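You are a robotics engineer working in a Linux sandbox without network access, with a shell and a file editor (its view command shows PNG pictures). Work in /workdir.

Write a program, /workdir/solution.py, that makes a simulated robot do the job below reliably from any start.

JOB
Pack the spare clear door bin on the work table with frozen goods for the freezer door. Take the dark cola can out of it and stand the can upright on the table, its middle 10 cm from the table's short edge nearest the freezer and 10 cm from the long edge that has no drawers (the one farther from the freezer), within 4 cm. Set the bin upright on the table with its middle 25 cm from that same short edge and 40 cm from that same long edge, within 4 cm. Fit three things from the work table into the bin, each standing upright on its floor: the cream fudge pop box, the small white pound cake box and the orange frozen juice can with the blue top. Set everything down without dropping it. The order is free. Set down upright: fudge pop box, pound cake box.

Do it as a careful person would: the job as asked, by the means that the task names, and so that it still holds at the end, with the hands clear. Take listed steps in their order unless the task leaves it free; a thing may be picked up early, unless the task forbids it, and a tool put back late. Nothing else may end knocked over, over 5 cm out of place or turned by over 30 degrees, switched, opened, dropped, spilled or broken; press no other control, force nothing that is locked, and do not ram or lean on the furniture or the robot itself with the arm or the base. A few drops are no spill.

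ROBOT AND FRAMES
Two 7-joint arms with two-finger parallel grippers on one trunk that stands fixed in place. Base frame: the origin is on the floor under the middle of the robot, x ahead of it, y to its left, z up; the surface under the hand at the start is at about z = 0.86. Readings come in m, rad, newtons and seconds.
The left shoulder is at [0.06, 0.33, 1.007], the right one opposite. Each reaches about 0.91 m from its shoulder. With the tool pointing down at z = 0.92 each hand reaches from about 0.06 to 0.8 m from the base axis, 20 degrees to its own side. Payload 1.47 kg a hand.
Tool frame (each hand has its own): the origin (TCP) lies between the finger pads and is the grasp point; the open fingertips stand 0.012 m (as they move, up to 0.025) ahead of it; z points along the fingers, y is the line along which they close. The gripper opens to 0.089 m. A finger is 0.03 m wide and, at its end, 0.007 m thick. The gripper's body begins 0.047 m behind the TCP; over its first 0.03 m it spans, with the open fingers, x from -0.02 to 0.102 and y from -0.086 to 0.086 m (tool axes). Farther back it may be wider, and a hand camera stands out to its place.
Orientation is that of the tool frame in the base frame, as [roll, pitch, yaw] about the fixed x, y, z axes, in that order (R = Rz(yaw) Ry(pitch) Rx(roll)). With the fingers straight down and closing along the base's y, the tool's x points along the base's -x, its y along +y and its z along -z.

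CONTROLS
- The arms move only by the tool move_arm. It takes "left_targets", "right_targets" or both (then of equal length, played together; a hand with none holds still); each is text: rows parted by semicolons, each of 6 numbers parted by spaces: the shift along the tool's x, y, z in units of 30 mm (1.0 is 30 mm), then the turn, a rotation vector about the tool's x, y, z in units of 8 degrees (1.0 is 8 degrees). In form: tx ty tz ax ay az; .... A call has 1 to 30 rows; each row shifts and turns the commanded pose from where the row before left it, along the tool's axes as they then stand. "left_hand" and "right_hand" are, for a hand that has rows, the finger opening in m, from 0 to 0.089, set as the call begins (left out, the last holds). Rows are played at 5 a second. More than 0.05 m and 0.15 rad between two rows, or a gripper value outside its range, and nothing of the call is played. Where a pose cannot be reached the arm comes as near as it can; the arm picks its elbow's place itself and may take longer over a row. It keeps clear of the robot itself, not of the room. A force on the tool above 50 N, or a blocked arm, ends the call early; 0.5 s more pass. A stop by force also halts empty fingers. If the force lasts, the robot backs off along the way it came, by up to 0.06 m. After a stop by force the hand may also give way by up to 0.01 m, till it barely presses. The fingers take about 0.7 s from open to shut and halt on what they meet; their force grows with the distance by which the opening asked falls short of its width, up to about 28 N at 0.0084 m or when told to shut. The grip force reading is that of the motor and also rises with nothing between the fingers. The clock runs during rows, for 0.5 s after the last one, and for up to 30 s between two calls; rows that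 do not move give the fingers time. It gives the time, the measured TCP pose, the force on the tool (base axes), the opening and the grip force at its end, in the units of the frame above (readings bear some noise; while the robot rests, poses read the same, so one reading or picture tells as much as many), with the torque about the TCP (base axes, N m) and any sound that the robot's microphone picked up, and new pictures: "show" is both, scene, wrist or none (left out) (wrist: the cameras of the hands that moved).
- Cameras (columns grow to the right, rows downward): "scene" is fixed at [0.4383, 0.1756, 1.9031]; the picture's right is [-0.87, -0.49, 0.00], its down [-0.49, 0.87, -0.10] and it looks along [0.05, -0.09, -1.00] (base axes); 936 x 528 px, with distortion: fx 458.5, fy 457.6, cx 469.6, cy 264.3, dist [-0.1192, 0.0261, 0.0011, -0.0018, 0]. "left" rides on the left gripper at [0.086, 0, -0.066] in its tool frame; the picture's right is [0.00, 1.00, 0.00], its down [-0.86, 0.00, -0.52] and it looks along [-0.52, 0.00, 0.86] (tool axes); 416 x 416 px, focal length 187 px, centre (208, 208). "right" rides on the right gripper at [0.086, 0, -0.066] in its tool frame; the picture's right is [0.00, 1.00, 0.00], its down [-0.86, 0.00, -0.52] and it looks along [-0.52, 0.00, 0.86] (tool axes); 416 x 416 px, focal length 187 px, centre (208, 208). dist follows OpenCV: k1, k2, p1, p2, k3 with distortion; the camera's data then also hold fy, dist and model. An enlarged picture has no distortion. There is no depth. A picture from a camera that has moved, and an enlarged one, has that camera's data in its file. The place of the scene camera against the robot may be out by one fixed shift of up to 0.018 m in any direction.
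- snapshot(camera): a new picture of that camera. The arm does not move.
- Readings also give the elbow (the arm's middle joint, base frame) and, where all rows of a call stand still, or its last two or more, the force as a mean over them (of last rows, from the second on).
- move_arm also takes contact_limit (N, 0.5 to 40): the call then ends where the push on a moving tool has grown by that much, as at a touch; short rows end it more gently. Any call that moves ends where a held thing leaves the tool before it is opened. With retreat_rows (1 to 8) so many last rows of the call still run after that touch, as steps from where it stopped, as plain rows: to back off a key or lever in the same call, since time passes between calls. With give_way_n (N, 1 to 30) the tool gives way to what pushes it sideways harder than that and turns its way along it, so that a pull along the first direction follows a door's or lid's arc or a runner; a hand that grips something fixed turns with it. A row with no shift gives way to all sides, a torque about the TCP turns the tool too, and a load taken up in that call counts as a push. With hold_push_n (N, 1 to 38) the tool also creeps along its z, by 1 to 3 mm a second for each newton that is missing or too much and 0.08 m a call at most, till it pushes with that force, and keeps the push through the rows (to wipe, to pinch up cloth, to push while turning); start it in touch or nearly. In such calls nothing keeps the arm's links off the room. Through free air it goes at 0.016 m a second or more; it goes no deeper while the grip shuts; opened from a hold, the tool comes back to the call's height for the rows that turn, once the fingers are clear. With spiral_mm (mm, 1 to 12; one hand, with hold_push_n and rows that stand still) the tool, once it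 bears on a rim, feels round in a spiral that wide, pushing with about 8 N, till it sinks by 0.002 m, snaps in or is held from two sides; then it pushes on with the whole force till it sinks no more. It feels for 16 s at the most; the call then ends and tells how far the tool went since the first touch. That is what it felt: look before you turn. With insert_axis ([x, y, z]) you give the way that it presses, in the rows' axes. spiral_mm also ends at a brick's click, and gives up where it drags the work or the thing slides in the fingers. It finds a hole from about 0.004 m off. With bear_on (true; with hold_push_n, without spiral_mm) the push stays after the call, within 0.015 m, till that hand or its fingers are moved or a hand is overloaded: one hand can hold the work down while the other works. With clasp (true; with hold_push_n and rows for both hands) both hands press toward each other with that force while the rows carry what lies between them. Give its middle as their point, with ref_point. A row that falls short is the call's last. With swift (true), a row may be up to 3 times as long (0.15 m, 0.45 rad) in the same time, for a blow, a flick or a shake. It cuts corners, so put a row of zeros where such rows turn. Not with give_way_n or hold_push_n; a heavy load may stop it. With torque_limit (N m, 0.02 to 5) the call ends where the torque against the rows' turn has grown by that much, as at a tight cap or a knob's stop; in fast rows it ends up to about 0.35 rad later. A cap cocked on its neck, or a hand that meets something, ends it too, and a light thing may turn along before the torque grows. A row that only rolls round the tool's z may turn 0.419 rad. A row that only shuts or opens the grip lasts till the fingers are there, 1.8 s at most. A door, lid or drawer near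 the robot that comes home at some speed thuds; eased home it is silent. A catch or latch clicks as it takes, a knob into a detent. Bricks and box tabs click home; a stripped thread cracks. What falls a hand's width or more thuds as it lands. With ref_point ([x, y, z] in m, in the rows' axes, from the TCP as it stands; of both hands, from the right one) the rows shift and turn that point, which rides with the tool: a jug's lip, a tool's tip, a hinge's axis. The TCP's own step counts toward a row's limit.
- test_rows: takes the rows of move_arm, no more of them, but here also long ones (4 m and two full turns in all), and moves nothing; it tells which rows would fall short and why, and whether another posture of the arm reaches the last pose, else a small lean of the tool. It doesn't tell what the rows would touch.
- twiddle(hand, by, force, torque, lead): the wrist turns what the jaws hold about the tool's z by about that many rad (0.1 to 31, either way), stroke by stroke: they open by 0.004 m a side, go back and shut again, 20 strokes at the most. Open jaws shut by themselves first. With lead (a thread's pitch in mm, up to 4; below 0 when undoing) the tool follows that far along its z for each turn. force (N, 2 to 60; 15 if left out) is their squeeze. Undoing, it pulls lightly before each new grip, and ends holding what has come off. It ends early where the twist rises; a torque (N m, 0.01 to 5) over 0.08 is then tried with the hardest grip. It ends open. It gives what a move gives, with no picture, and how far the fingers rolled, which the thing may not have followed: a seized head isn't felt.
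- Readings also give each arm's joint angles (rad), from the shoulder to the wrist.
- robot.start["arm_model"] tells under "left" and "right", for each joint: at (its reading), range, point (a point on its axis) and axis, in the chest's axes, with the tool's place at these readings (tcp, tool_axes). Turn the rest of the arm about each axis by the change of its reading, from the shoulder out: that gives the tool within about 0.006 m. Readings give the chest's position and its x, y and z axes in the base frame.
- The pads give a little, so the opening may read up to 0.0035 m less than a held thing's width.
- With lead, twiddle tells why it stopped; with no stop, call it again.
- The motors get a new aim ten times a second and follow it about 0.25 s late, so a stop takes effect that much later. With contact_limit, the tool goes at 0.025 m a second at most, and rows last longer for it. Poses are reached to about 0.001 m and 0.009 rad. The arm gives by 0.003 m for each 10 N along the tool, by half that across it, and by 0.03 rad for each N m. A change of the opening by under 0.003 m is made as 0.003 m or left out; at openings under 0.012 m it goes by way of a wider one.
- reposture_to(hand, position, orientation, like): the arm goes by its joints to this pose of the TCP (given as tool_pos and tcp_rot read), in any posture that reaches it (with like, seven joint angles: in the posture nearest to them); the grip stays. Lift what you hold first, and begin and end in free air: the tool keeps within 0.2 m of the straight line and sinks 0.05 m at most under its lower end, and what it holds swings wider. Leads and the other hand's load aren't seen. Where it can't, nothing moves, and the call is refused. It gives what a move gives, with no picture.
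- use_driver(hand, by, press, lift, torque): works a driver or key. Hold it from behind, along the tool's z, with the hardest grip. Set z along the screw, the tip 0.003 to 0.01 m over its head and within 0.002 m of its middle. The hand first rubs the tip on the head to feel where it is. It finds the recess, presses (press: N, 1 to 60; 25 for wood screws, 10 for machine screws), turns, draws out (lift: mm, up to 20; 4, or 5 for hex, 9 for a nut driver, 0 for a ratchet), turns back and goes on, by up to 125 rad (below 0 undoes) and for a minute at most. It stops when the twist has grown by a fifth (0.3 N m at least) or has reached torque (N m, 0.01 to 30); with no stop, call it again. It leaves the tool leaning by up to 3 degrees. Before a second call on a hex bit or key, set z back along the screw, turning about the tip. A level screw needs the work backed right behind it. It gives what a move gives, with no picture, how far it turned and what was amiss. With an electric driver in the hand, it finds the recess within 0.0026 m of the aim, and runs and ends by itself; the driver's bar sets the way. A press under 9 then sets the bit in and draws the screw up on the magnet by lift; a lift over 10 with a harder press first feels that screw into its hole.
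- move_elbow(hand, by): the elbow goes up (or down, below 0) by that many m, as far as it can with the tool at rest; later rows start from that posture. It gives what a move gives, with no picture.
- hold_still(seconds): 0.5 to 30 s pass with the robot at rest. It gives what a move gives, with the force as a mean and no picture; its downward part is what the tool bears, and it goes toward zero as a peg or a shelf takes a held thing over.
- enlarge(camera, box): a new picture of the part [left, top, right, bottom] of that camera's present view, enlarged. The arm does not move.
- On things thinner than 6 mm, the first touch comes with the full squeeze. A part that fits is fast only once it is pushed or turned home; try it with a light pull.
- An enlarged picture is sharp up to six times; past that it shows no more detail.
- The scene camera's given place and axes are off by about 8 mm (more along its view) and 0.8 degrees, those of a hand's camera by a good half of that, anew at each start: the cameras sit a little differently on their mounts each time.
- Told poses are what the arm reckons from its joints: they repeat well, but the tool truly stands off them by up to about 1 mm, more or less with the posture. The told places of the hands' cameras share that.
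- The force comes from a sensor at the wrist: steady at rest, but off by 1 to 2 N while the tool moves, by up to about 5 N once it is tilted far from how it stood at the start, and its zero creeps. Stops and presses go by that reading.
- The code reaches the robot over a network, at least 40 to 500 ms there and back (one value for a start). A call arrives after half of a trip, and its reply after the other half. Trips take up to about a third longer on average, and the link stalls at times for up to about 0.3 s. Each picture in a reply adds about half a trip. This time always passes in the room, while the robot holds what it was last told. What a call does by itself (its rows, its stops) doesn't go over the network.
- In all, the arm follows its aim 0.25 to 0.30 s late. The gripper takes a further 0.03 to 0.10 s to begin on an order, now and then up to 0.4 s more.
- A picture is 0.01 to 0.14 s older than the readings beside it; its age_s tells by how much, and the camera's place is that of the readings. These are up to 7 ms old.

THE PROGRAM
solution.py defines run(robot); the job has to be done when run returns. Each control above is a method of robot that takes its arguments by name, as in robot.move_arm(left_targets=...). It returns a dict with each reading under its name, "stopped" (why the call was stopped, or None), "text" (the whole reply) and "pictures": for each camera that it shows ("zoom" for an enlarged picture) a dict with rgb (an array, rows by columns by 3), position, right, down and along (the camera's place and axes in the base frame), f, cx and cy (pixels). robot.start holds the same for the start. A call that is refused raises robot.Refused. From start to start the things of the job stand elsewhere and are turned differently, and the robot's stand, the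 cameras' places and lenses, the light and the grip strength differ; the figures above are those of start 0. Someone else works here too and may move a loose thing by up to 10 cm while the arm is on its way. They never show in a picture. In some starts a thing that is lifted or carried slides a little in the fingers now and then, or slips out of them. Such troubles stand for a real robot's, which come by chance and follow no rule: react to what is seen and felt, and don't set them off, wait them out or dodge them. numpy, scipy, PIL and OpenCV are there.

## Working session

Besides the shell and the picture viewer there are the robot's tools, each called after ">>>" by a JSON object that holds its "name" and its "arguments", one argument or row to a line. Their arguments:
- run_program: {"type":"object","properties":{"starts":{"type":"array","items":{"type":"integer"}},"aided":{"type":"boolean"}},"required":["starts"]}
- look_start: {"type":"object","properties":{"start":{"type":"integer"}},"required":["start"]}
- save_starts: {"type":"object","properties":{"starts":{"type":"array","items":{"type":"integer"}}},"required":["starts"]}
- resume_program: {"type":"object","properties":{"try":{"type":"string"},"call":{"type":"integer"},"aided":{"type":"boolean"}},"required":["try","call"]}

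Start 0 reads:
t: 0.0
left_tool_pos: [0.4068, 0.2202, 1.1535]
left_tcp_rot: [-3.14, 0.0, 3.138]
left_ft_force: [0.0, 0.0, 0.0]
left_torque: [0.0, 0.0, 0.0]
left_gripper_width: 0.0887
left_grip_force: 0.0
left_joint angles: [1.487, -0.586, -0.78, 1.826, -0.405, 1.74, -2.421]
left_elbow: [0.086, 0.4641, 1.2721]
right_tool_pos: [0.3684, -0.1328, 1.0927]
right_tcp_rot: [3.142, 0.0, -3.14]
right_ft_force: [0.0, 0.0, 0.0]
right_torque: [0.0, 0.0, 0.0]
right_gripper_width: 0.0887
right_grip_force: 0.1
right_joint angles: [1.035, -0.408, -0.365, 2.051, -0.143, 1.477, -2.431]
right_elbow: [0.04, -0.4009, 1.2951]
chest position: [-0.0001, 0.0001, 1.007]
chest axes: [[1.0, 0.0004, 0.0], [-0.0004, 1.0, 0.0], [0.0, 0.0, 1.0]]
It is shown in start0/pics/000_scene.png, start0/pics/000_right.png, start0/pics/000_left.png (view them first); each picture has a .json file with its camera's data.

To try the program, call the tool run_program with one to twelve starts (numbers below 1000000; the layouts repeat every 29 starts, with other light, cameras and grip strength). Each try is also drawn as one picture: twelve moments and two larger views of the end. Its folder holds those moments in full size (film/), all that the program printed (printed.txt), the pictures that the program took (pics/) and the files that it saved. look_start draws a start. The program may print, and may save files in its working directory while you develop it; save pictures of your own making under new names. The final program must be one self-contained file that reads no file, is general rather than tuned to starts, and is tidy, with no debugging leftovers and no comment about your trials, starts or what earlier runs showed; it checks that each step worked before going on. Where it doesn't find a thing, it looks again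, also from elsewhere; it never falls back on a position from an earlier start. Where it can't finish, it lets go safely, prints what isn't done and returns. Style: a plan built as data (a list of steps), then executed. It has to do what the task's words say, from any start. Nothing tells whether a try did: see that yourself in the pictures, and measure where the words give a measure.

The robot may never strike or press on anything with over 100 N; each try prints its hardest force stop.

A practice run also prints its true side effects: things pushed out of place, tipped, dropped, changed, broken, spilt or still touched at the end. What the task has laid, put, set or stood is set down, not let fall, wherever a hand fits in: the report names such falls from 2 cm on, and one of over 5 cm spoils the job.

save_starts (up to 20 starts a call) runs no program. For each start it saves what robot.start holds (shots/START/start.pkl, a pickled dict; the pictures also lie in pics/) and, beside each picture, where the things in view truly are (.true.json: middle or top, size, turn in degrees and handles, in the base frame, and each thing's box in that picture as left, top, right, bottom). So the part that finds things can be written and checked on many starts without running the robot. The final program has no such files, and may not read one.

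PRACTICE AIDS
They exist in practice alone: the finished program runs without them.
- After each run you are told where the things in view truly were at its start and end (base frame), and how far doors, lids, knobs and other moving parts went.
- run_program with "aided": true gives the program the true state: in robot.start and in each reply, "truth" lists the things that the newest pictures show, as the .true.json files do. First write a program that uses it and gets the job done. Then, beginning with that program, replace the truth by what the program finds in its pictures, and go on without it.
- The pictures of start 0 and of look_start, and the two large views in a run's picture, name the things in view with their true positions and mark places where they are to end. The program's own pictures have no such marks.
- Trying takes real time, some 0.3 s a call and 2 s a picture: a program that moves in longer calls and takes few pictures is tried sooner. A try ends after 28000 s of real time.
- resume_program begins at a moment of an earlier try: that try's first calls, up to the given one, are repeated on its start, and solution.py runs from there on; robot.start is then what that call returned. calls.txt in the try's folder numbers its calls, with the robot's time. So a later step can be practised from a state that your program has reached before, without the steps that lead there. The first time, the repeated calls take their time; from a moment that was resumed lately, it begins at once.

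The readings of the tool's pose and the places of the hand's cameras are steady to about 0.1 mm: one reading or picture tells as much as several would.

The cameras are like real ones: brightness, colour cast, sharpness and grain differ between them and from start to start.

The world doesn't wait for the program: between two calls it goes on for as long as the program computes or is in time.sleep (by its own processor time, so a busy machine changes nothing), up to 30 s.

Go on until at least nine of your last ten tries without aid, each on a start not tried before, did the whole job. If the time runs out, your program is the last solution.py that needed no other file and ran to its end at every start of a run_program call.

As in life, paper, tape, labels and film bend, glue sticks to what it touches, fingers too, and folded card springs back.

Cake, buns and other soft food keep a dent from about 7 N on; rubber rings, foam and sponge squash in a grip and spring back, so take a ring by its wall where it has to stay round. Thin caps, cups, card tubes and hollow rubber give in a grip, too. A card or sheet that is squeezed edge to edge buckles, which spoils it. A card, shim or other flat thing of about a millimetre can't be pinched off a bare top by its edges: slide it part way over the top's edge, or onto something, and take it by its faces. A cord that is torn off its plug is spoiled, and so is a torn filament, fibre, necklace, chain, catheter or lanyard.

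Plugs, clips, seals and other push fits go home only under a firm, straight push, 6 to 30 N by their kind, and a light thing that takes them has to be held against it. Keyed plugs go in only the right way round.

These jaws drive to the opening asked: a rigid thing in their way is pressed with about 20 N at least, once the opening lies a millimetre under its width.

```bash
cd /workdir; ls -laR . | head -50; cat start0/pics/*.json; nproc; free -g; python3 -V; pip list 2>/dev/null
```

```text
.:
total 16
drwxr-xr-x  4 agent agent 4096 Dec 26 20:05 .
drwxr-xr-x 22 root  root  4096 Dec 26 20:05 ..
drwxr-xr-x  2 agent agent 4096 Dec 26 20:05 pics
drwxr-xr-x  3 agent agent 4096 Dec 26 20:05 start0

./pics:
total 8
drwxr-xr-x 2 agent agent 4096 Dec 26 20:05 .
drwxr-xr-x 4 agent agent 4096 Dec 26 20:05 ..

./start0:
total 12
drwxr-xr-x 3 agent agent 4096 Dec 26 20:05 .
drwxr-xr-x 4 agent agent 4096 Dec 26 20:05 ..
drwxr-xr-x 2 agent agent 4096 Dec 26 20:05 pics

./start0/pics:
total 1376
drwxr-xr-x 2 agent agent   4096 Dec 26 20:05 .
drwxr-xr-x 3 agent agent   4096 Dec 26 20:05 ..
-rw-r--r-- 1 agent agent    193 Jan  1  1970 000_left.json
-rw-r--r-- 1 agent agent 281313 Jan  1  1970 000_left.png
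-rw-r--r-- 1 agent agent    197 Jan  1  1970 000_right.json
-rw-r--r-- 1 agent agent 269999 Jan  1  1970 000_right.png
-rw-r--r-- 1 agent agent    277 Jan  1  1970 000_scene.json
-rw-r--r-- 1 agent agent 834854 Jan  1  1970 000_scene.png
{"position": [0.3203, 0.2209, 1.2186], "right": [0.0032, 1.0, -0.0026], "down": [0.856, -0.0013, 0.517], "along": [0.517, -0.0038, -0.856], "f": 187.3, "cx": 208.0, "cy": 208.0, "age_s": 0.015}{"position": [0.2818, -0.1336, 1.1576], "right": [-0.0007, 1.0, -0.0007], "down": [0.8559, 0.001, 0.5171], "along": [0.5171, -0.0004, -0.8559], "f": 187.3, "cx": 208.0, "cy": 208.0, "age_s": 0.041}{"position": [0.4383, 0.1756, 1.9031], "right": [-0.8721, -0.4894, 0.0], "down": [-0.487, 0.8678, -0.0993], "along": [0.0486, -0.0866, -0.9951], "f": 458.5, "cx": 469.6, "cy": 264.3, "fy": 457.6, "dist": [-0.1192, 0.0261, 0.0011, -0.0018, 0], "model": "radial", "age_s": 0.116}2
               total        used        free      shared  buff/cache   available
Mem:               3           0           3           0           0           3
Swap:              0           0           0
Python 3.13.15
```

View /workdir/start0/pics/000_scene.png

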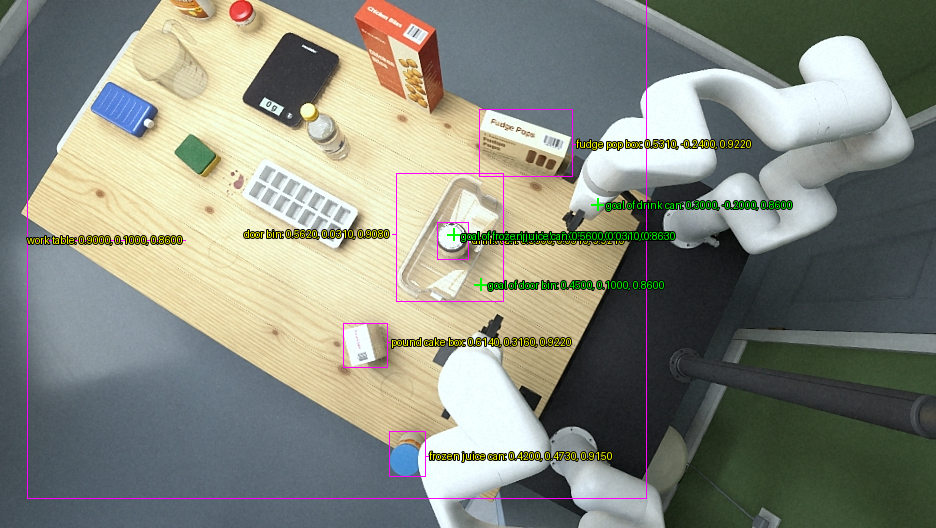

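View /workdir/start0/pics/000_right.png

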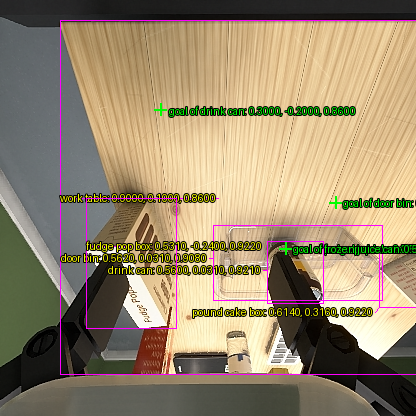

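View /workdir/start0/pics/000_left.png

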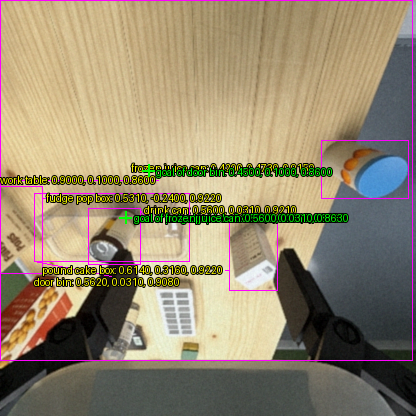

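>>> {"name": "save_starts", "arguments": {
  "starts": [0,1,2,3,4,5,6,7,8,9,10,11,12,13,14,15,16,17,18,19]
}}

```text
shots/0: start.pkl, pics/000_scene.true.json, pics/000_right.true.json, pics/000_left.true.json
shots/1: start.pkl, pics/000_scene.true.json, pics/000_right.true.json, pics/000_left.true.json
shots/2: start.pkl, pics/000_scene.true.json, pics/000_right.true.json, pics/000_left.true.json
shots/3: start.pkl, pics/000_scene.true.json, pics/000_right.true.json, pics/000_left.true.json
shots/4: start.pkl, pics/000_scene.true.json, pics/000_right.true.json, pics/000_left.true.json
shots/5: start.pkl, pics/000_scene.true.json, pics/000_right.true.json, pics/000_left.true.json
shots/6: start.pkl, pics/000_scene.true.json, pics/000_right.true.json, pics/000_left.true.json
shots/7: start.pkl, pics/000_scene.true.json, pics/000_right.true.json, pics/000_left.true.json
shots/8: start.pkl, pics/000_scene.true.json, pics/000_right.true.json, pics/000_left.true.json
shots/9: start.pkl, pics/000_scene.true.json, pics/000_right.true.json, pics/000_left.true.json
shots/10: start.pkl, pics/000_scene.true.json, pics/000_right.true.json, pics/000_left.true.json
shots/11: start.pkl, pics/000_scene.true.json, pics/000_right.true.json, pics/000_left.true.json
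shots/12: start.pkl, pics/000_scene.true.json, pics/000_right.true.json, pics/000_left.true.json
shots/13: start.pkl, pics/000_scene.true.json, pics/000_right.true.json, pics/000_left.true.json
shots/14: start.pkl, pics/000_scene.true.json, pics/000_right.true.json, pics/000_left.true.json
shots/15: start.pkl, pics/000_scene.true.json, pics/000_right.true.json, pics/000_left.true.json
shots/16: start.pkl, pics/000_scene.true.json, pics/000_right.true.json, pics/000_left.true.json
shots/17: start.pkl, pics/000_scene.true.json, pics/000_right.true.json, pics/000_left.true.json
shots/18: start.pkl, pics/000_scene.true.json, pics/000_right.true.json, pics/000_left.true.json
shots/19: start.pkl, pics/000_scene.true.json, pics/000_right.true.json, pics/000_left.true.json
```

```bash
cd /workdir; ls -R shots/0; cat shots/0/pics/000_scene.true.json; echo; python3 -c "
import pickle
d=pickle.load(open('shots/0/start.pkl','rb'))
for k,v in d.items():
    if k=='pictures':
        for c,p in v.items():
            print(c,{a:(b if a!='rgb' else b.shape) for a,b in p.items()})
    else: print(k,repr(v))
"; python3 -c "
import numpy,scipy,cv2,PIL;print(numpy.__version__,scipy.__version__,cv2.__version__,PIL.__version__)"; python3 -c "import torch"; python3 -c "import sklearn"; python3 -c "import matplotlib"; which gcc g++ cc
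```

```text
shots/0:
pics
start.pkl

shots/0/pics:
000_left.json
000_left.png
000_left.true.json
000_right.json
000_right.png
000_right.true.json
000_scene.json
000_scene.png
000_scene.true.json
{"time_s": 0.0, "things": [{"name": "drink can", "centre": [0.56, 0.031, 0.921], "size": [0.066, 0.066, 0.115], "yaw": 90.0, "tilt": 0, "foot_top_z": [0.863, 0.978], "box": [437, 222, 468, 259]}, {"name": "work table", "top": [0.9, 0.1, 0.86], "size": [0.76, 1.36], "yaw": 90.0, "box": [27, -23, 646, 498]}, {"name": "door bin", "centre": [0.562, 0.031, 0.908], "size": [0.296, 0.138, 0.096], "yaw": 90.0, "tilt": 0, "foot_top_z": [0.86, 0.956], "box": [396, 173, 503, 301]}, {"name": "fudge pop box", "centre": [0.531, -0.24, 0.922], "size": [0.19, 0.05, 0.125], "yaw": -170.0, "tilt": 0, "foot_top_z": [0.86, 0.985], "box": [479, 109, 572, 176]}, {"name": "spare door bin", "top": [0.56, 0.031, 0.863], "size": [0.224, 0.116], "yaw": 90.0}, {"name": "pound cake box", "centre": [0.614, 0.316, 0.922], "size": [0.075, 0.05, 0.125], "yaw": 134.0, "tilt": 0, "foot_top_z": [0.86, 0.985], "box": [343, 323, 387, 367]}, {"name": "frozen juice can", "centre": [0.42, 0.473, 0.915], "size": [0.064, 0.064, 0.111], "yaw": -178.0, "tilt": 0, "foot_top_z": [0.86, 0.971], "box": [389, 431, 425, 476]}]}
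stopped None
text 't: 0.0\nleft_tool_pos: [0.4068, 0.2202, 1.1535]\nleft_tcp_rot: [-3.14, 0.0, 3.138]\nleft_ft_force: [0.0, 0.0, 0.0]\nleft_torque: [0.0, 0.0, 0.0]\nleft_gripper_width: 0.0887\nleft_grip_force: 0.0\nleft_joint angles: [1.487, -0.586, -0.78, 1.826, -0.405, 1.74, -2.421]\nleft_elbow: [0.086, 0.4641, 1.2721]\nright_tool_pos: [0.3684, -0.1328, 1.0927]\nright_tcp_rot: [3.142, 0.0, -3.14]\nright_ft_force: [0.0, 0.0, 0.0]\nright_torque: [0.0, 0.0, 0.0]\nright_gripper_width: 0.0887\nright_grip_force: 0.1\nright_joint angles: [1.035, -0.408, -0.365, 2.051, -0.143, 1.477, -2.431]\nright_elbow: [0.04, -0.4009, 1.2951]\nchest position: [-0.0001, 0.0001, 1.007]\nchest axes: [[1.0, 0.0004, 0.0], [-0.0004, 1.0, 0.0], [0.0, 0.0, 1.0]]'
t 0.0
left_tool_pos [0.4068, 0.2202, 1.1535]
left_tcp_rot [-3.14, 0.0, 3.138]
left_ft_force [0.0, 0.0, 0.0]
left_torque [0.0, 0.0, 0.0]
left_gripper_width 0.0887
left_grip_force 0.0
left_joint angles [1.487, -0.586, -0.78, 1.826, -0.405, 1.74, -2.421]
left_elbow [0.086, 0.4641, 1.2721]
right_tool_pos [0.3684, -0.1328, 1.0927]
right_tcp_rot [3.142, 0.0, -3.14]
right_ft_force [0.0, 0.0, 0.0]
right_torque [0.0, 0.0, 0.0]
right_gripper_width 0.0887
right_grip_force 0.1
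right_joint angles [1.035, -0.408, -0.365, 2.051, -0.143, 1.477, -2.431]
right_elbow [0.04, -0.4009, 1.2951]
chest position [-0.0001, 0.0001, 1.007]
chest axes [[1.0, 0.0004, 0.0], [-0.0004, 1.0, 0.0], [0.0, 0.0, 1.0]]
scene {'position': array([0.4383, 0.1756, 1.9031]), 'right': array([-0.8721, -0.4894,  0.    ]), 'down': array([-0.487 ,  0.8678, -0.0993]), 'along': array([ 0.0486, -0.0866, -0.9951]), 'f': 458.5, 'cx': 469.6, 'cy': 264.3, 'fy': 457.6, 'dist': array([-0.1192,  0.0261,  0.0011, -0.0018,  0.    ]), 'model': 'radial', 'age_s': 0.116, 'rgb': (528, 936, 3)}
right {'position': array([ 0.2818, -0.1336,  1.1576]), 'right': array([-7.e-04,  1.e+00, -7.e-04]), 'down': array([0.8559, 0.001 , 0.5171]), 'along': array([ 5.171e-01, -4.000e-04, -8.559e-01]), 'f': 187.3, 'cx': 208.0, 'cy': 208.0, 'age_s': 0.041, 'rgb': (416, 416, 3)}
left {'position': array([0.3203, 0.2209, 1.2186]), 'right': array([ 0.0032,  1.    , -0.0026]), 'down': array([ 0.856 , -0.0013,  0.517 ]), 'along': array([ 0.517 , -0.0038, -0.856 ]), 'f': 187.3, 'cx': 208.0, 'cy': 208.0, 'age_s': 0.015, 'rgb': (416, 416, 3)}
arm_model {'left': {'at': [1.48702, -0.58643, -0.78086, 1.82596, -0.40474, 1.74027, -2.42042], 'range': [[-3.05433, 3.05433], [-2.02458, 2.05949], [-3.05433, 3.05433], [-0.05236, 3.15905], [-3.05433, 3.05433], [-1.65806, 3.10669], [-3.05433, 3.05433]], 'point': [[0.06, 0.33, 0.0], [0.06, 0.33, 0.0], [0.0464, 0.4916, 0.244], [0.0859, 0.4637, 0.2647], [0.35, 0.2712, 0.3931], [0.35, 0.2712, 0.3931], [0.4069, 0.2206, 0.2962]], 'axis': [[0.0, 0.0, -1.0], [0.9965, 0.0836, 0.0], [0.0463, -0.5515, -0.8329], [0.6587, 0.6437, -0.3896], [-0.7383, 0.6527, -0.1701], [0.6625, 0.749, -0.0017], [0.0, 0.0022, 1.0]], 'slides': [False, False, False, False, False, False, False], 'tcp': [0.4069, 0.2203, 0.1464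], 'tool_axes': [[-1.0, 0.0031, 0.0], [0.0031, 1.0, -0.0022], [0.0, -0.0022, -1.0]]}, 'right': {'at': [1.03428, -0.40928, -0.36512, 2.05094, -0.14329, 1.47655, -2.43177], 'range': [[-3.05433, 3.05433], [-2.02458, 2.05949], [-3.05433, 3.05433], [-0.05236, 3.15905], [-3.05433, 3.05433], [-1.65806, 3.10669], [-3.05433, 3.05433]], 'point': [[0.06, -0.33, 0.0], [0.06, -0.33, 0.0], [0.0004, -0.4302, 0.2688], [0.0395, -0.4011, 0.2883], [0.3107, -0.1824, 0.3325], [0.3107, -0.1824, 0.3325], [0.3683, -0.1328, 0.2355]], 'axis': [[0.0, 0.0, 1.0], [-0.8595, 0.5112, 0.0], [-0.2034, -0.342, 0.9174], [-0.6354, 0.759, 0.1421], [0.7546, 0.6494, -0.0941], [-0.6523, 0.758, 0.0], [0.0, 0.0, -1.0]], 'slides': [False, False, False, False, False, False, False], 'tcp': [0.3683, -0.1328, 0.0857], 'tool_axes': [[-1.0, -0.0007, 0.0], [-0.0007, 1.0, 0.0], [0.0, 0.0, -1.0]]}}
2.3.5 1.16.1 4.12.0 12.3.0Traceback (most recent call last):
  File "<string>", line 1, in <module>
    import torch
ModuleNotFoundError: No module named 'torch'
Traceback (most recent call last):
  File "<string>", line 1, in <module>
    import sklearn
ModuleNotFoundError: No module named 'sklearn'
Traceback (most recent call last):
  File "<string>", line 1, in <module>
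    import matplotlib
ModuleNotFoundError: No module named 'matplotlib'
which: no gcc in (/usr/local/sbin:/usr/local/bin:/usr/sbin:/usr/bin:/sbin:/bin)
which: no g++ in (/usr/local/sbin:/usr/local/bin:/usr/sbin:/usr/bin:/sbin:/bin)
which: no cc in (/usr/local/sbin:/usr/local/bin:/usr/sbin:/usr/bin:/sbin:/bin)
```

```bash
cd /workdir; python3 -c "
import json,pickle
for s in range(20):
    d=pickle.load(open(f'shots/{s}/start.pkl','rb'))
    T={}
    for c in ('scene','left','right'):
        for t in json.load(open(f'shots/{s}/pics/000_{c}.true.json'))['things']: T.setdefault(t['name'],t)
    print(s,'L',d['left_tool_pos'],d['left_tcp_rot'],'R',d['right_tool_pos'],d['right_tcp_rot'],'cam',d['pictures']['scene']['position'],d['pictures']['scene']['along'], d['chest position'])
    for n,t in sorted(T.items()): print('    ',n,t.get('centre',t.get('top')),t['size'],t['yaw'],t.get('tilt'))
"
python3 -c "
import cv2,numpy as np
for k in range(2):
    ims=[cv2.imread(f'/workdir/shots/{s}/pics/000_scene.png') for s in range(k*6,k*6+6)]
    cv2.imwrite(f'/tmp/m{k}.png',np.vstack([np.hstack(ims[i:i+2]) for i in (0,2,4)]))
"
```

```text
0 L [0.4068, 0.2202, 1.1535] [-3.14, 0.0, 3.138] R [0.3684, -0.1328, 1.0927] [3.142, 0.0, -3.14] cam [0.4383 0.1756 1.9031] [ 0.0486 -0.0866 -0.9951] [-0.0001, 0.0001, 1.007]
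     door bin [0.562, 0.031, 0.908] [0.296, 0.138, 0.096] 90.0 0
     drink can [0.56, 0.031, 0.921] [0.066, 0.066, 0.115] 90.0 0
     frozen juice can [0.42, 0.473, 0.915] [0.064, 0.064, 0.111] -178.0 0
     fudge pop box [0.531, -0.24, 0.922] [0.19, 0.05, 0.125] -170.0 0
     pound cake box [0.614, 0.316, 0.922] [0.075, 0.05, 0.125] 134.0 0
     spare door bin [0.56, 0.031, 0.863] [0.224, 0.116] 90.0 None
     work table [0.9, 0.1, 0.86] [0.76, 1.36] 90.0 None
1 L [0.4658, 0.3641, 1.1169] [-3.142, -0.002, -3.142] R [0.3833, -0.0803, 1.1522] [-3.14, 0.0, 3.141] cam [ 0.6589 -0.042   1.8923] [-0.1792  0.1123 -0.9774] [0.0, 0.0001, 1.0071]
     door bin [0.643, 0.1, 0.908] [0.296, 0.138, 0.096] 90.0 0
     drink can [0.641, 0.1, 0.921] [0.066, 0.066, 0.115] 90.0 0
     frozen juice can [0.543, 0.431, 0.915] [0.064, 0.064, 0.111] -89.0 0
     fudge pop box [0.7, -0.17, 0.922] [0.19, 0.05, 0.125] 159.0 0
     pound cake box [0.418, 0.334, 0.922] [0.075, 0.05, 0.125] 47.0 0
     spare door bin [0.641, 0.1, 0.863] [0.224, 0.116] 90.0 None
     work table [0.9, 0.1, 0.86] [0.76, 1.36] 90.0 None
2 L [0.3853, 0.2561, 1.1241] [-3.141, 0.0, 3.14] R [0.3804, -0.0937, 1.1369] [-3.141, 0.0, 3.141] cam [ 0.6366 -0.1057  1.9219] [-0.1894  0.1143 -0.9752] [-0.0001, 0.0, 1.007]
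     door bin [0.612, 0.058, 0.908] [0.296, 0.138, 0.096] 90.0 0
     drink can [0.61, 0.058, 0.921] [0.066, 0.066, 0.115] 90.0 0
     frozen juice can [0.41, 0.462, 0.915] [0.064, 0.064, 0.111] 88.0 0
     fudge pop box [0.497, -0.274, 0.922] [0.19, 0.05, 0.125] 1.0 0
     pound cake box [0.746, 0.222, 0.922] [0.075, 0.05, 0.125] 73.0 0
     spare door bin [0.61, 0.058, 0.863] [0.224, 0.116] 90.0 None
     work table [0.95, 0.1, 0.86] [0.76, 1.36] 90.0 None
3 L [0.3974, 0.2376, 1.1053] [3.14, 0.0, -3.14] R [0.3795, -0.0963, 1.1945] [-3.141, 0.0, -3.141] cam [0.1204 0.6467 1.6107] [ 0.4075 -0.593  -0.6945] [0.0001, 0.0001, 1.0069]Traceback (most recent call last):
  File "<string>", line 9, in <module>
    for n,t in sorted(T.items()): print('    ',n,t.get('centre',t.get('top')),t['size'],t['yaw'],t.get('tilt'))
                                                                              ~^^^^^^^^
KeyError: 'size'
```

View /tmp/m0.png

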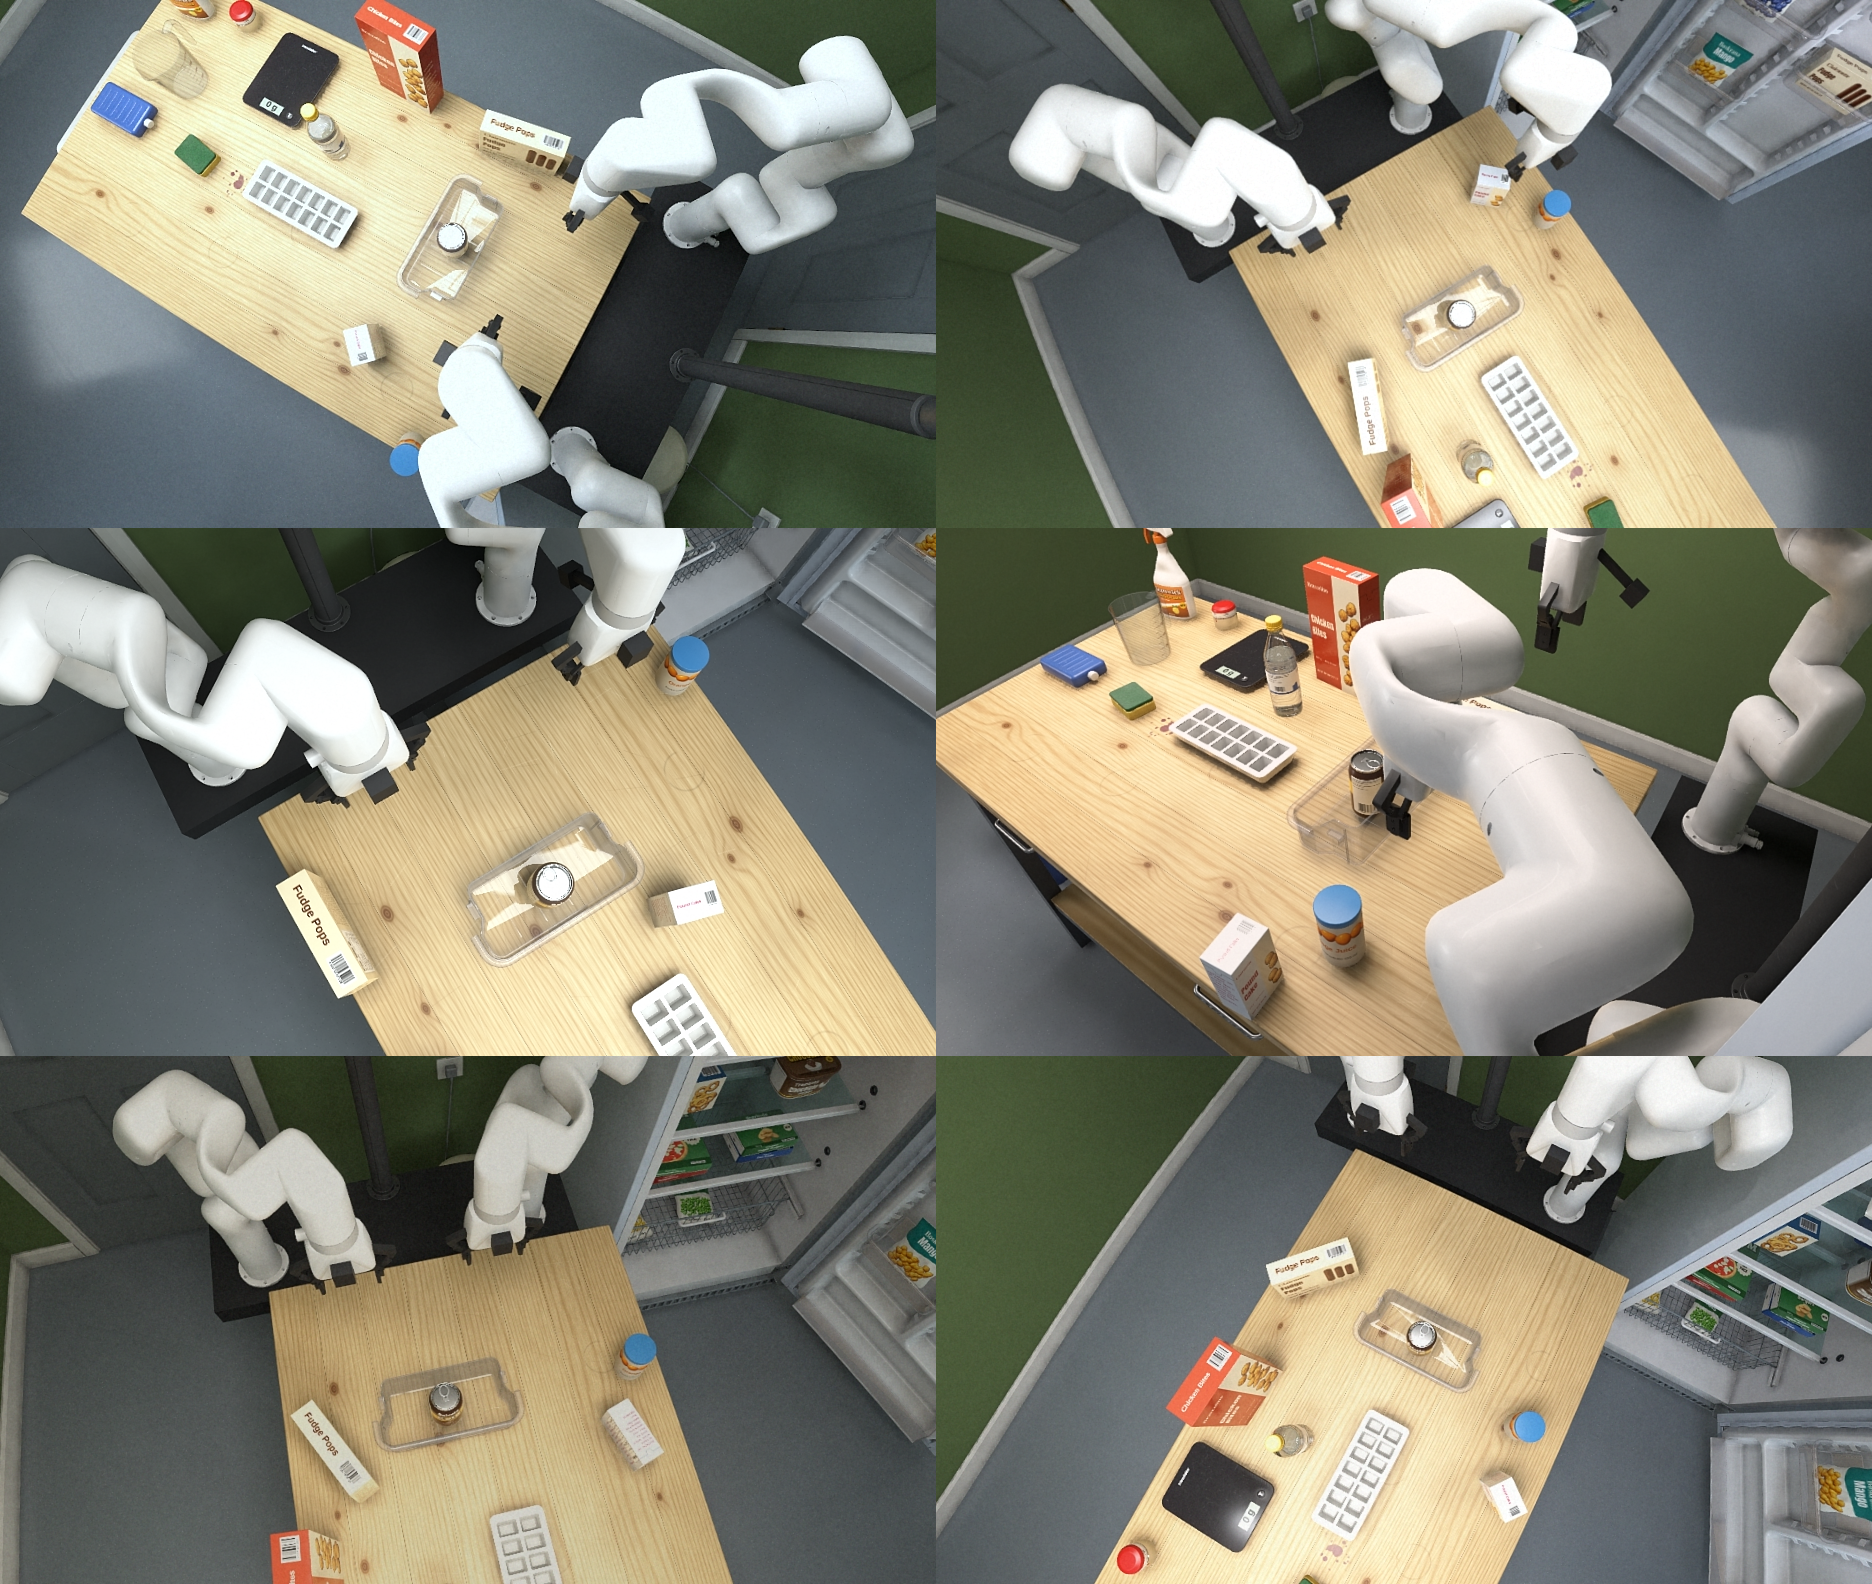

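>>> {"name": "save_starts", "arguments": {
  "starts": [20,21,22,23,24,25,26,27,28,29,30,31,32,33,34,35,36,37,38,39]
}}

```text
shots/20: start.pkl, pics/000_scene.true.json, pics/000_right.true.json, pics/000_left.true.json
shots/21: start.pkl, pics/000_scene.true.json, pics/000_right.true.json, pics/000_left.true.json
shots/22: start.pkl, pics/000_scene.true.json, pics/000_right.true.json, pics/000_left.true.json
shots/23: start.pkl, pics/000_scene.true.json, pics/000_right.true.json, pics/000_left.true.json
shots/24: start.pkl, pics/000_scene.true.json, pics/000_right.true.json, pics/000_left.true.json
shots/25: start.pkl, pics/000_scene.true.json, pics/000_right.true.json, pics/000_left.true.json
shots/26: start.pkl, pics/000_scene.true.json, pics/000_right.true.json, pics/000_left.true.json
shots/27: start.pkl, pics/000_scene.true.json, pics/000_right.true.json, pics/000_left.true.json
shots/28: start.pkl, pics/000_scene.true.json, pics/000_right.true.json, pics/000_left.true.json
shots/29: start.pkl, pics/000_scene.true.json, pics/000_right.true.json, pics/000_left.true.json
shots/30: start.pkl, pics/000_scene.true.json, pics/000_right.true.json, pics/000_left.true.json
shots/31: start.pkl, pics/000_scene.true.json, pics/000_right.true.json, pics/000_left.true.json
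shots/32: start.pkl, pics/000_scene.true.json, pics/000_right.true.json, pics/000_left.true.json
shots/33: start.pkl, pics/000_scene.true.json, pics/000_right.true.json, pics/000_left.true.json
shots/34: start.pkl, pics/000_scene.true.json, pics/000_right.true.json, pics/000_left.true.json
shots/35: start.pkl, pics/000_scene.true.json, pics/000_right.true.json, pics/000_left.true.json
shots/36: start.pkl, pics/000_scene.true.json, pics/000_right.true.json, pics/000_left.true.json
shots/37: start.pkl, pics/000_scene.true.json, pics/000_right.true.json, pics/000_left.true.json
shots/38: start.pkl, pics/000_scene.true.json, pics/000_right.true.json, pics/000_left.true.json
shots/39: start.pkl, pics/000_scene.true.json, pics/000_right.true.json, pics/000_left.true.json
```

```bash
cd /workdir; cat > truth.py <<'E'
import json,pickle
def load(s):
    d=pickle.load(open(f'/workdir/shots/{s}/start.pkl','rb'))
    T={}
    for c in ('scene','left','right'):
        for t in json.load(open(f'/workdir/shots/{s}/pics/000_{c}.true.json'))['things']: T.setdefault(t['name'],t)
    return d,T
E
python3 -c "
from truth import *
names=set()
for s in range(40):
    d,T=load(s)
    names|=set(T)
    def f(n):
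        t=T.get(n)
        if not t: return 'NONE'
        c=t.get('centre',t.get('top'))
        return '%.3f %.3f y%d%s'%(c[0],c[1],t['yaw'],(' TILT%s z%.3f %s'%(t['tilt'],c[2],t['size']) if t.get('tilt') else ''))
    print(s,'|'.join(f(n) for n in ['work table','door bin','drink can','frozen juice can','fudge pop box','pound cake box']))
print(names)
for s in range(40):
    d,T=load(s)
    p=d['pictures']['scene']
    print(s,[round(x,2) for x in d['left_tool_pos']+d['right_tool_pos']],p['position'].round(2),p['along'].round(2),p['f'],p['rgb'].shape[:2],d['pictures']['left']['f'],d['pictures']['left']['rgb'].shape[:2])
d,T=load(3)
print(T)
"
```

```text
0 0.900 0.100 y90|0.562 0.031 y90|0.560 0.031 y90|0.420 0.473 y-178|0.531 -0.240 y-170|0.614 0.316 y134
1 0.900 0.100 y90|0.643 0.100 y90|0.641 0.100 y90|0.543 0.431 y-89|0.700 -0.170 y159|0.418 0.334 y47
2 0.950 0.100 y90|0.612 0.058 y90|0.610 0.058 y90|0.410 0.462 y88|0.497 -0.274 y1|0.746 0.222 y73
3 0.900 0.100 y90|0.595 0.100 y90|0.593 0.100 y90|0.458 0.343 y-171|0.511 -0.127 y180|0.518 0.467 y-83
4 0.900 0.100 y90|0.563 0.034 y90|0.560 0.034 y90|0.547 0.431 y98|0.609 -0.192 y27|0.697 0.380 y50 TILT90 z0.897 [0.075, 0.05, 0.125]
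5 0.950 0.150 y90|0.651 0.150 y90|0.649 0.150 y90|0.716 0.436 y-97|0.618 -0.142 y138|0.866 0.454 y51
6 0.900 0.100 y90|0.562 0.033 y90|0.560 0.033 y90|0.627 0.296 y-164 TILT89 z0.891 [0.064, 0.064, 0.111]|0.530 -0.241 y-10|0.684 0.340 y19
7 0.900 0.100 y90|0.562 0.130 y90|0.560 0.130 y90|0.432 0.348 y-3|0.550 -0.190 y-114|0.670 0.435 y150
8 0.950 0.100 y90|0.678 0.100 y90|0.675 0.100 y90|0.343 0.267 y-78|0.546 -0.145 y-31|0.895 0.453 y104
9 0.950 0.100 y90|0.612 0.053 y90|0.610 0.053 y90|0.549 0.462 y177|0.564 -0.224 y151|0.818 0.422 y65
10 0.900 0.100 y90|0.562 0.135 y90|0.560 0.135 y90|0.452 0.352 y2|0.283 -0.054 y-89|0.643 0.464 y41
11 0.900 0.150 y90|0.609 0.150 y90|0.607 0.150 y90|0.453 0.494 y-89|0.526 -0.060 y178|0.656 0.417 y-21
12 0.900 0.150 y90|0.562 0.080 y90|0.560 0.080 y90|0.309 0.189 y-8|0.544 -0.141 y-3|0.682 0.430 y160
13 0.900 0.100 y90|0.562 0.047 y90|0.560 0.047 y90|0.544 0.388 y-94|0.462 -0.177 y172|0.407 0.447 y-159
14 0.900 0.100 y90|0.562 0.070 y90|0.560 0.070 y90|0.388 0.366 y-79|0.490 -0.214 y-32|0.750 0.358 y119
15 0.950 0.150 y90|0.612 0.108 y90|0.610 0.108 y90|0.384 0.214 y-92|0.439 -0.147 y87|0.831 0.335 y-145
16 0.900 0.100 y90|0.668 0.100 y90|0.666 0.100 y90|0.511 0.329 y4|0.764 -0.163 y-125|0.707 0.423 y-155
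17 0.900 0.100 y90|0.562 0.071 y90|0.560 0.071 y90|0.377 0.336 y10|0.677 -0.206 y120|0.600 0.377 y-64
18 0.900 0.100 y90|0.619 0.100 y90|0.617 0.100 y90|0.373 0.406 y-161|0.527 -0.196 y144|0.704 0.418 y155
19 0.900 0.100 y90|0.562 0.148 y90|0.560 0.148 y90|0.247 0.338 y-174|0.585 -0.145 y-3|0.492 0.447 y-168
20 0.900 0.150 y90|0.562 0.204 y90|0.560 0.204 y90|0.352 0.399 y178|0.491 -0.114 y101|0.475 0.512 y85
21 0.900 0.200 y90|0.646 0.200 y90|0.644 0.200 y90|0.297 0.399 y-95|0.604 -0.088 y-13|0.775 0.567 y143
22 0.900 0.100 y90|0.562 0.144 y90|0.560 0.144 y90|0.281 0.228 y8|0.534 -0.221 y-31|0.405 0.445 y-16
23 0.900 0.100 y90|0.562 0.160 y90|0.560 0.160 y90|0.339 0.427 y-90|0.467 -0.183 y-152|0.365 0.333 y67
24 0.950 0.100 y90|0.612 0.042 y90|0.610 0.042 y90|0.498 0.349 y-179|0.681 -0.234 y-14|0.447 0.440 y-96
25 0.950 0.100 y90|0.672 0.100 y90|0.670 0.100 y90|0.316 0.433 y173|0.620 -0.215 y-32|0.772 0.380 y-112
26 0.950 0.100 y90|0.708 0.100 y90|0.706 0.100 y90|0.478 0.316 y-178|0.605 -0.134 y-177|0.592 0.323 y85
27 0.900 0.100 y90|0.603 0.100 y90|0.601 0.100 y90|0.254 0.409 y-85|0.582 -0.157 y-61|0.720 0.411 y-123
28 0.950 0.100 y90|0.612 0.135 y90|0.610 0.135 y90|0.361 0.472 y-178|0.600 -0.189 y-179|0.813 0.332 y61
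29 0.900 0.100 y90|0.562 0.031 y90|0.560 0.031 y90|0.420 0.473 y-178|0.531 -0.240 y-170|0.614 0.316 y134
30 0.900 0.100 y90|0.643 0.100 y90|0.641 0.100 y90|0.543 0.431 y-89|0.700 -0.170 y159|0.418 0.334 y47
31 0.950 0.100 y90|0.612 0.058 y90|0.610 0.058 y90|0.410 0.462 y88|0.497 -0.274 y1|0.746 0.222 y73
32 0.900 0.100 y90|0.595 0.100 y90|0.593 0.100 y90|0.458 0.343 y-171|0.511 -0.127 y180|0.518 0.467 y-83
33 0.900 0.100 y90|0.563 0.034 y90|0.560 0.034 y90|0.547 0.431 y98|0.609 -0.192 y27|0.697 0.380 y50 TILT90 z0.897 [0.075, 0.05, 0.125]
34 0.950 0.150 y90|0.651 0.150 y90|0.649 0.150 y90|0.716 0.436 y-97|0.618 -0.142 y138|0.866 0.454 y51
35 0.900 0.100 y90|0.562 0.033 y90|0.560 0.033 y90|0.627 0.296 y-164 TILT89 z0.891 [0.064, 0.064, 0.111]|0.530 -0.241 y-10|0.684 0.340 y19
36 0.900 0.100 y90|0.562 0.130 y90|0.560 0.130 y90|0.432 0.348 y-3|0.550 -0.190 y-114|0.670 0.435 y150
37 0.950 0.100 y90|0.678 0.100 y90|0.675 0.100 y90|0.343 0.268 y-79|0.546 -0.145 y-31|0.895 0.453 y104
38 0.950 0.100 y90|0.612 0.053 y90|0.610 0.053 y90|0.549 0.462 y177|0.564 -0.224 y151|0.818 0.422 y65
39 0.900 0.100 y90|0.562 0.135 y90|0.560 0.135 y90|0.452 0.352 y2|0.283 -0.054 y-89|0.643 0.464 y41
{'chicken bite box', 'sorbet tub', 'cloth drawer', 'spare door bin', 'frozen juice can', 'sorbet lid', 'fudge pop box', 'pound cake box', 'door bin', 'work table', 'drink can'}
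0 [0.41, 0.22, 1.15, 0.37, -0.13, 1.09] [0.44 0.18 1.9 ] [ 0.05 -0.09 -1.  ] 458.5 (528, 936) 187.3 (416, 416)
1 [0.47, 0.36, 1.12, 0.38, -0.08, 1.15] [ 0.66 -0.04  1.89] [-0.18  0.11 -0.98] 430.2 (528, 936) 187.3 (416, 416)
2 [0.39, 0.26, 1.12, 0.38, -0.09, 1.14] [ 0.64 -0.11  1.92] [-0.19  0.11 -0.98] 649.6 (528, 936) 187.3 (416, 416)
3 [0.4, 0.24, 1.11, 0.38, -0.1, 1.19] [0.12 0.65 1.61] [ 0.41 -0.59 -0.69] 595.0 (528, 936) 187.3 (416, 416)
4 [0.35, 0.17, 1.12, 0.38, -0.09, 1.18] [ 0.9  -0.01  2.16] [-0.39  0.09 -0.92] 649.6 (528, 936) 187.3 (416, 416)
5 [0.32, 0.22, 1.19, 0.38, -0.07, 1.18] [0.83 0.21 1.86] [-0.21 -0.11 -0.97] 429.5 (528, 936) 187.3 (416, 416)
6 [0.34, 0.19, 1.14, 0.37, -0.13, 1.13] [0.54 0.1  1.86] [-0.08 -0.   -1.  ] 640.3 (528, 936) 187.3 (416, 416)
7 [0.39, 0.26, 1.17, 0.46, -0.07, 1.16] [0.43 0.87 1.33] [ 0.16 -0.9  -0.4 ] 649.6 (528, 936) 187.3 (416, 416)
8 [0.39, 0.24, 1.17, 0.43, -0.33, 1.1] [ 0.6  -0.81  1.94] [ 0.01  0.72 -0.7 ] 649.6 (528, 936) 187.3 (416, 416)
9 [0.32, 0.22, 1.18, 0.38, -0.08, 1.16] [0.68 0.24 1.91] [-0.11 -0.15 -0.98] 386.5 (528, 936) 187.3 (416, 416)
10 [0.3, 0.25, 1.2, 0.38, -0.08, 1.17] [-0.01  0.01  1.48] [ 0.64  0.07 -0.77] 502.3 (528, 936) 187.3 (416, 416)
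11 [0.31, 0.24, 1.15, 0.39, -0.07, 1.1] [ 0.54 -0.08  1.81] [-0.06  0.3  -0.95] 568.0 (528, 936) 187.3 (416, 416)
12 [0.31, 0.24, 1.19, 0.39, -0.04, 1.09] [ 0.27 -0.02  1.81] [ 0.29  0.16 -0.94] 464.4 (528, 936) 187.3 (416, 416)
13 [0.32, 0.22, 1.18, 0.38, -0.11, 1.12] [0.46 0.45 1.81] [-0.15 -0.37 -0.91] 472.6 (528, 936) 187.3 (416, 416)
14 [0.39, 0.26, 1.15, 0.37, -0.12, 1.12] [ 0.77 -1.13  2.08] [-0.19  0.72 -0.66] 649.6 (528, 936) 187.3 (416, 416)
15 [0.34, 0.19, 1.16, 0.38, -0.1, 1.1] [0.82 1.2  2.15] [-0.15 -0.69 -0.7 ] 649.6 (528, 936) 187.3 (416, 416)
16 [0.52, 0.28, 1.1, 0.39, -0.06, 1.12] [0.38 0.07 1.89] [ 0.27  0.04 -0.96] 649.6 (528, 936) 187.3 (416, 416)
17 [0.43, 0.33, 1.1, 0.38, -0.11, 1.18] [0.2  0.07 1.82] [ 0.38  0.02 -0.93] 649.6 (528, 936) 187.3 (416, 416)
18 [0.38, 0.26, 1.09, 0.39, -0.05, 1.1] [ 0.58 -0.01  1.88] [-0.09  0.1  -0.99] 514.3 (528, 936) 187.3 (416, 416)
19 [0.47, 0.42, 1.12, 0.46, -0.05, 1.11] [ 0.51 -0.52  1.51] [-0.04  0.75 -0.66] 614.9 (528, 936) 187.3 (416, 416)
20 [0.23, 0.69, 1.13, 0.46, -0.02, 1.11] [0.61 0.5  1.9 ] [-0.32 -0.26 -0.91] 581.9 (528, 936) 187.3 (416, 416)
21 [0.35, 0.3, 1.15, 0.32, -0.04, 1.14] [ 0.79 -0.46  1.53] [-0.33  0.7  -0.63] 565.6 (528, 936) 187.3 (416, 416)
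22 [0.29, 0.26, 1.17, 0.55, -0.33, 1.1] [ 0.27 -0.65  1.99] [ 0.09  0.62 -0.78] 649.6 (528, 936) 187.3 (416, 416)
23 [0.38, 0.27, 1.09, 0.43, -0.33, 1.1] [ 0.21 -0.01  1.84] [ 0.2   0.09 -0.97] 558.0 (528, 936) 187.3 (416, 416)
24 [0.35, 0.18, 1.14, 0.39, -0.07, 1.09] [-0.02 -0.    1.47] [ 0.54 -0.   -0.84] 422.0 (528, 936) 187.3 (416, 416)
25 [0.4, 0.23, 1.1, 0.38, -0.08, 1.13] [-0.02  0.01  1.47] [ 0.56  0.08 -0.82] 445.8 (528, 936) 187.3 (416, 416)
26 [0.38, 0.26, 1.1, 0.39, -0.06, 1.11] [ 0.66 -0.07  1.79] [-0.19  0.12 -0.97] 583.9 (528, 936) 187.3 (416, 416)
27 [0.41, 0.34, 1.09, 0.39, -0.06, 1.17] [-0.02  0.03  1.47] [ 0.56  0.2  -0.8 ] 501.4 (528, 936) 187.3 (416, 416)
28 [0.39, 0.32, 1.12, 0.38, -0.1, 1.17] [0.82 0.08 1.88] [-0.27 -0.02 -0.96] 577.5 (528, 936) 187.3 (416, 416)
29 [0.34, 0.2, 1.14, 0.38, -0.1, 1.15] [ 0.59 -0.09  2.23] [-0.11  0.09 -0.99] 649.6 (528, 936) 187.3 (416, 416)
30 [0.34, 0.2, 1.18, 0.38, -0.1, 1.13] [0.36 0.23 1.91] [ 0.13 -0.18 -0.97] 473.7 (528, 936) 187.3 (416, 416)
31 [0.39, 0.25, 1.1, 0.37, -0.11, 1.16] [ 0.72 -0.02  1.92] [-0.26  0.   -0.97] 597.4 (528, 936) 187.3 (416, 416)
32 [0.33, 0.21, 1.14, 0.38, -0.1, 1.13] [0.14 0.8  1.45] [ 0.38 -0.76 -0.52] 626.9 (528, 936) 187.3 (416, 416)
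33 [0.35, 0.17, 1.1, 0.38, -0.11, 1.17] [ 0.84 -0.15  2.17] [-0.31  0.18 -0.93] 600.4 (528, 936) 187.3 (416, 416)
34 [0.33, 0.2, 1.17, 0.32, -0.03, 1.14] [ 0.75 -0.16  1.83] [-0.15  0.28 -0.95] 541.3 (528, 936) 187.3 (416, 416)
35 [0.34, 0.2, 1.14, 0.38, -0.1, 1.09] [ 0.58 -0.01  2.21] [-0.07  0.07 -1.  ] 649.6 (528, 936) 187.3 (416, 416)
36 [0.36, 0.29, 1.19, 0.38, -0.09, 1.17] [0.32 1.42 1.9 ] [ 0.14 -0.82 -0.55] 649.6 (528, 936) 187.3 (416, 416)
37 [0.35, 0.18, 1.15, 0.43, -0.33, 1.1] [ 0.48 -0.59  1.65] [ 0.09  0.74 -0.67] 561.1 (528, 936) 187.3 (416, 416)
38 [0.4, 0.23, 1.09, 0.38, -0.11, 1.11] [ 0.57 -0.06  1.91] [-0.01  0.16 -0.99] 471.7 (528, 936) 187.3 (416, 416)
39 [0.33, 0.22, 1.16, 0.46, -0.01, 1.11] [-0.01  0.01  1.47] [ 0.56  0.05 -0.82] 482.7 (528, 936) 187.3 (416, 416)
{'drink can': {'name': 'drink can', 'centre': [0.593, 0.1, 0.921], 'size': [0.066, 0.066, 0.115], 'yaw': 90.0, 'tilt': 0, 'foot_top_z': [0.863, 0.978], 'box': [412, 221, 449, 291]}, 'work table': {'name': 'work table', 'top': [0.9, 0.1, 0.86], 'size': [0.76, 1.36], 'yaw': 90.0, 'box': [-15, 70, 719, 547]}, 'door bin': {'name': 'door bin', 'centre': [0.595, 0.1, 0.908], 'size': [0.296, 0.138, 0.096], 'yaw': 90.0, 'tilt': 0, 'foot_top_z': [0.86, 0.956], 'box': [351, 208, 487, 337]}, 'fudge pop box': {'name': 'fudge pop box', 'centre': [0.511, -0.127, 0.922], 'size': [0.19, 0.05, 0.125], 'yaw': 180.0, 'tilt': 0, 'foot_top_z': [0.86, 0.985], 'box': [525, 169, 588, 186]}, 'spare door bin': {'name': 'spare door bin', 'top': [0.593, 0.1, 0.863], 'size': [0.224, 0.116], 'yaw': 90.0}, 'pound cake box': {'name': 'pound cake box', 'centre': [0.518, 0.467, 0.922], 'size': [0.075, 0.05, 0.125], 'yaw': -83.0, 'tilt': 0, 'foot_top_z': [0.86, 0.985], 'box': [262, 384, 349, 493]}, 'frozen juice can': {'name':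 'frozen juice can', 'centre': [0.458, 0.343, 0.915], 'size': [0.064, 0.064, 0.111], 'yaw': -171.0, 'tilt': 0, 'foot_top_z': [0.86, 0.971], 'box': [377, 356, 430, 439]}, 'cloth drawer': {'name': 'cloth drawer', 'centre': [0.582, 0.299, 0.734], 'handles': [[0.582, 0.496, 0.755]], 'moves': 'slides', 'axis': [0.0, 1.0, 0.0], 'now': -0.0, 'shut_open': [0.0, 0.36], 'box': [257, 455, 328, 512]}}
```

>>> {"name": "look_start", "arguments": {
  "start": 6
}}

```text
t: 0.0
left_tool_pos: [0.3417, 0.1908, 1.138]
left_tcp_rot: [-3.138, -0.002, -3.14]
left_ft_force: [0.0, 0.0, 0.0]
left_torque: [0.0, 0.0, 0.0]
left_gripper_width: 0.0888
left_grip_force: 0.2
left_joint angles: [1.25, -0.632, -0.504, 2.018, -0.288, 1.686, -2.344]
left_elbow: [0.041, 0.4669, 1.2709]
right_tool_pos: [0.3697, -0.1296, 1.1252]
right_tcp_rot: [-3.141, 0.0, -3.14]
right_ft_force: [0.0, 0.0, 0.0]
right_torque: [0.0, 0.0, 0.0]
right_gripper_width: 0.0888
right_grip_force: 0.1
right_joint angles: [1.0, -0.375, -0.33, 1.936, -0.119, 1.562, -2.449]
right_elbow: [0.041, -0.3911, 1.2979]
chest position: [0.0, 0.0001, 1.007]
chest axes: [[1.0, 0.0004, 0.0], [-0.0004, 1.0, 0.0], [0.0, 0.0, 1.0]]
pictures: runs/003_start6/pics/000_scene.png, runs/003_start6/pics/000_right.png, runs/003_start6/pics/000_left.png
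```

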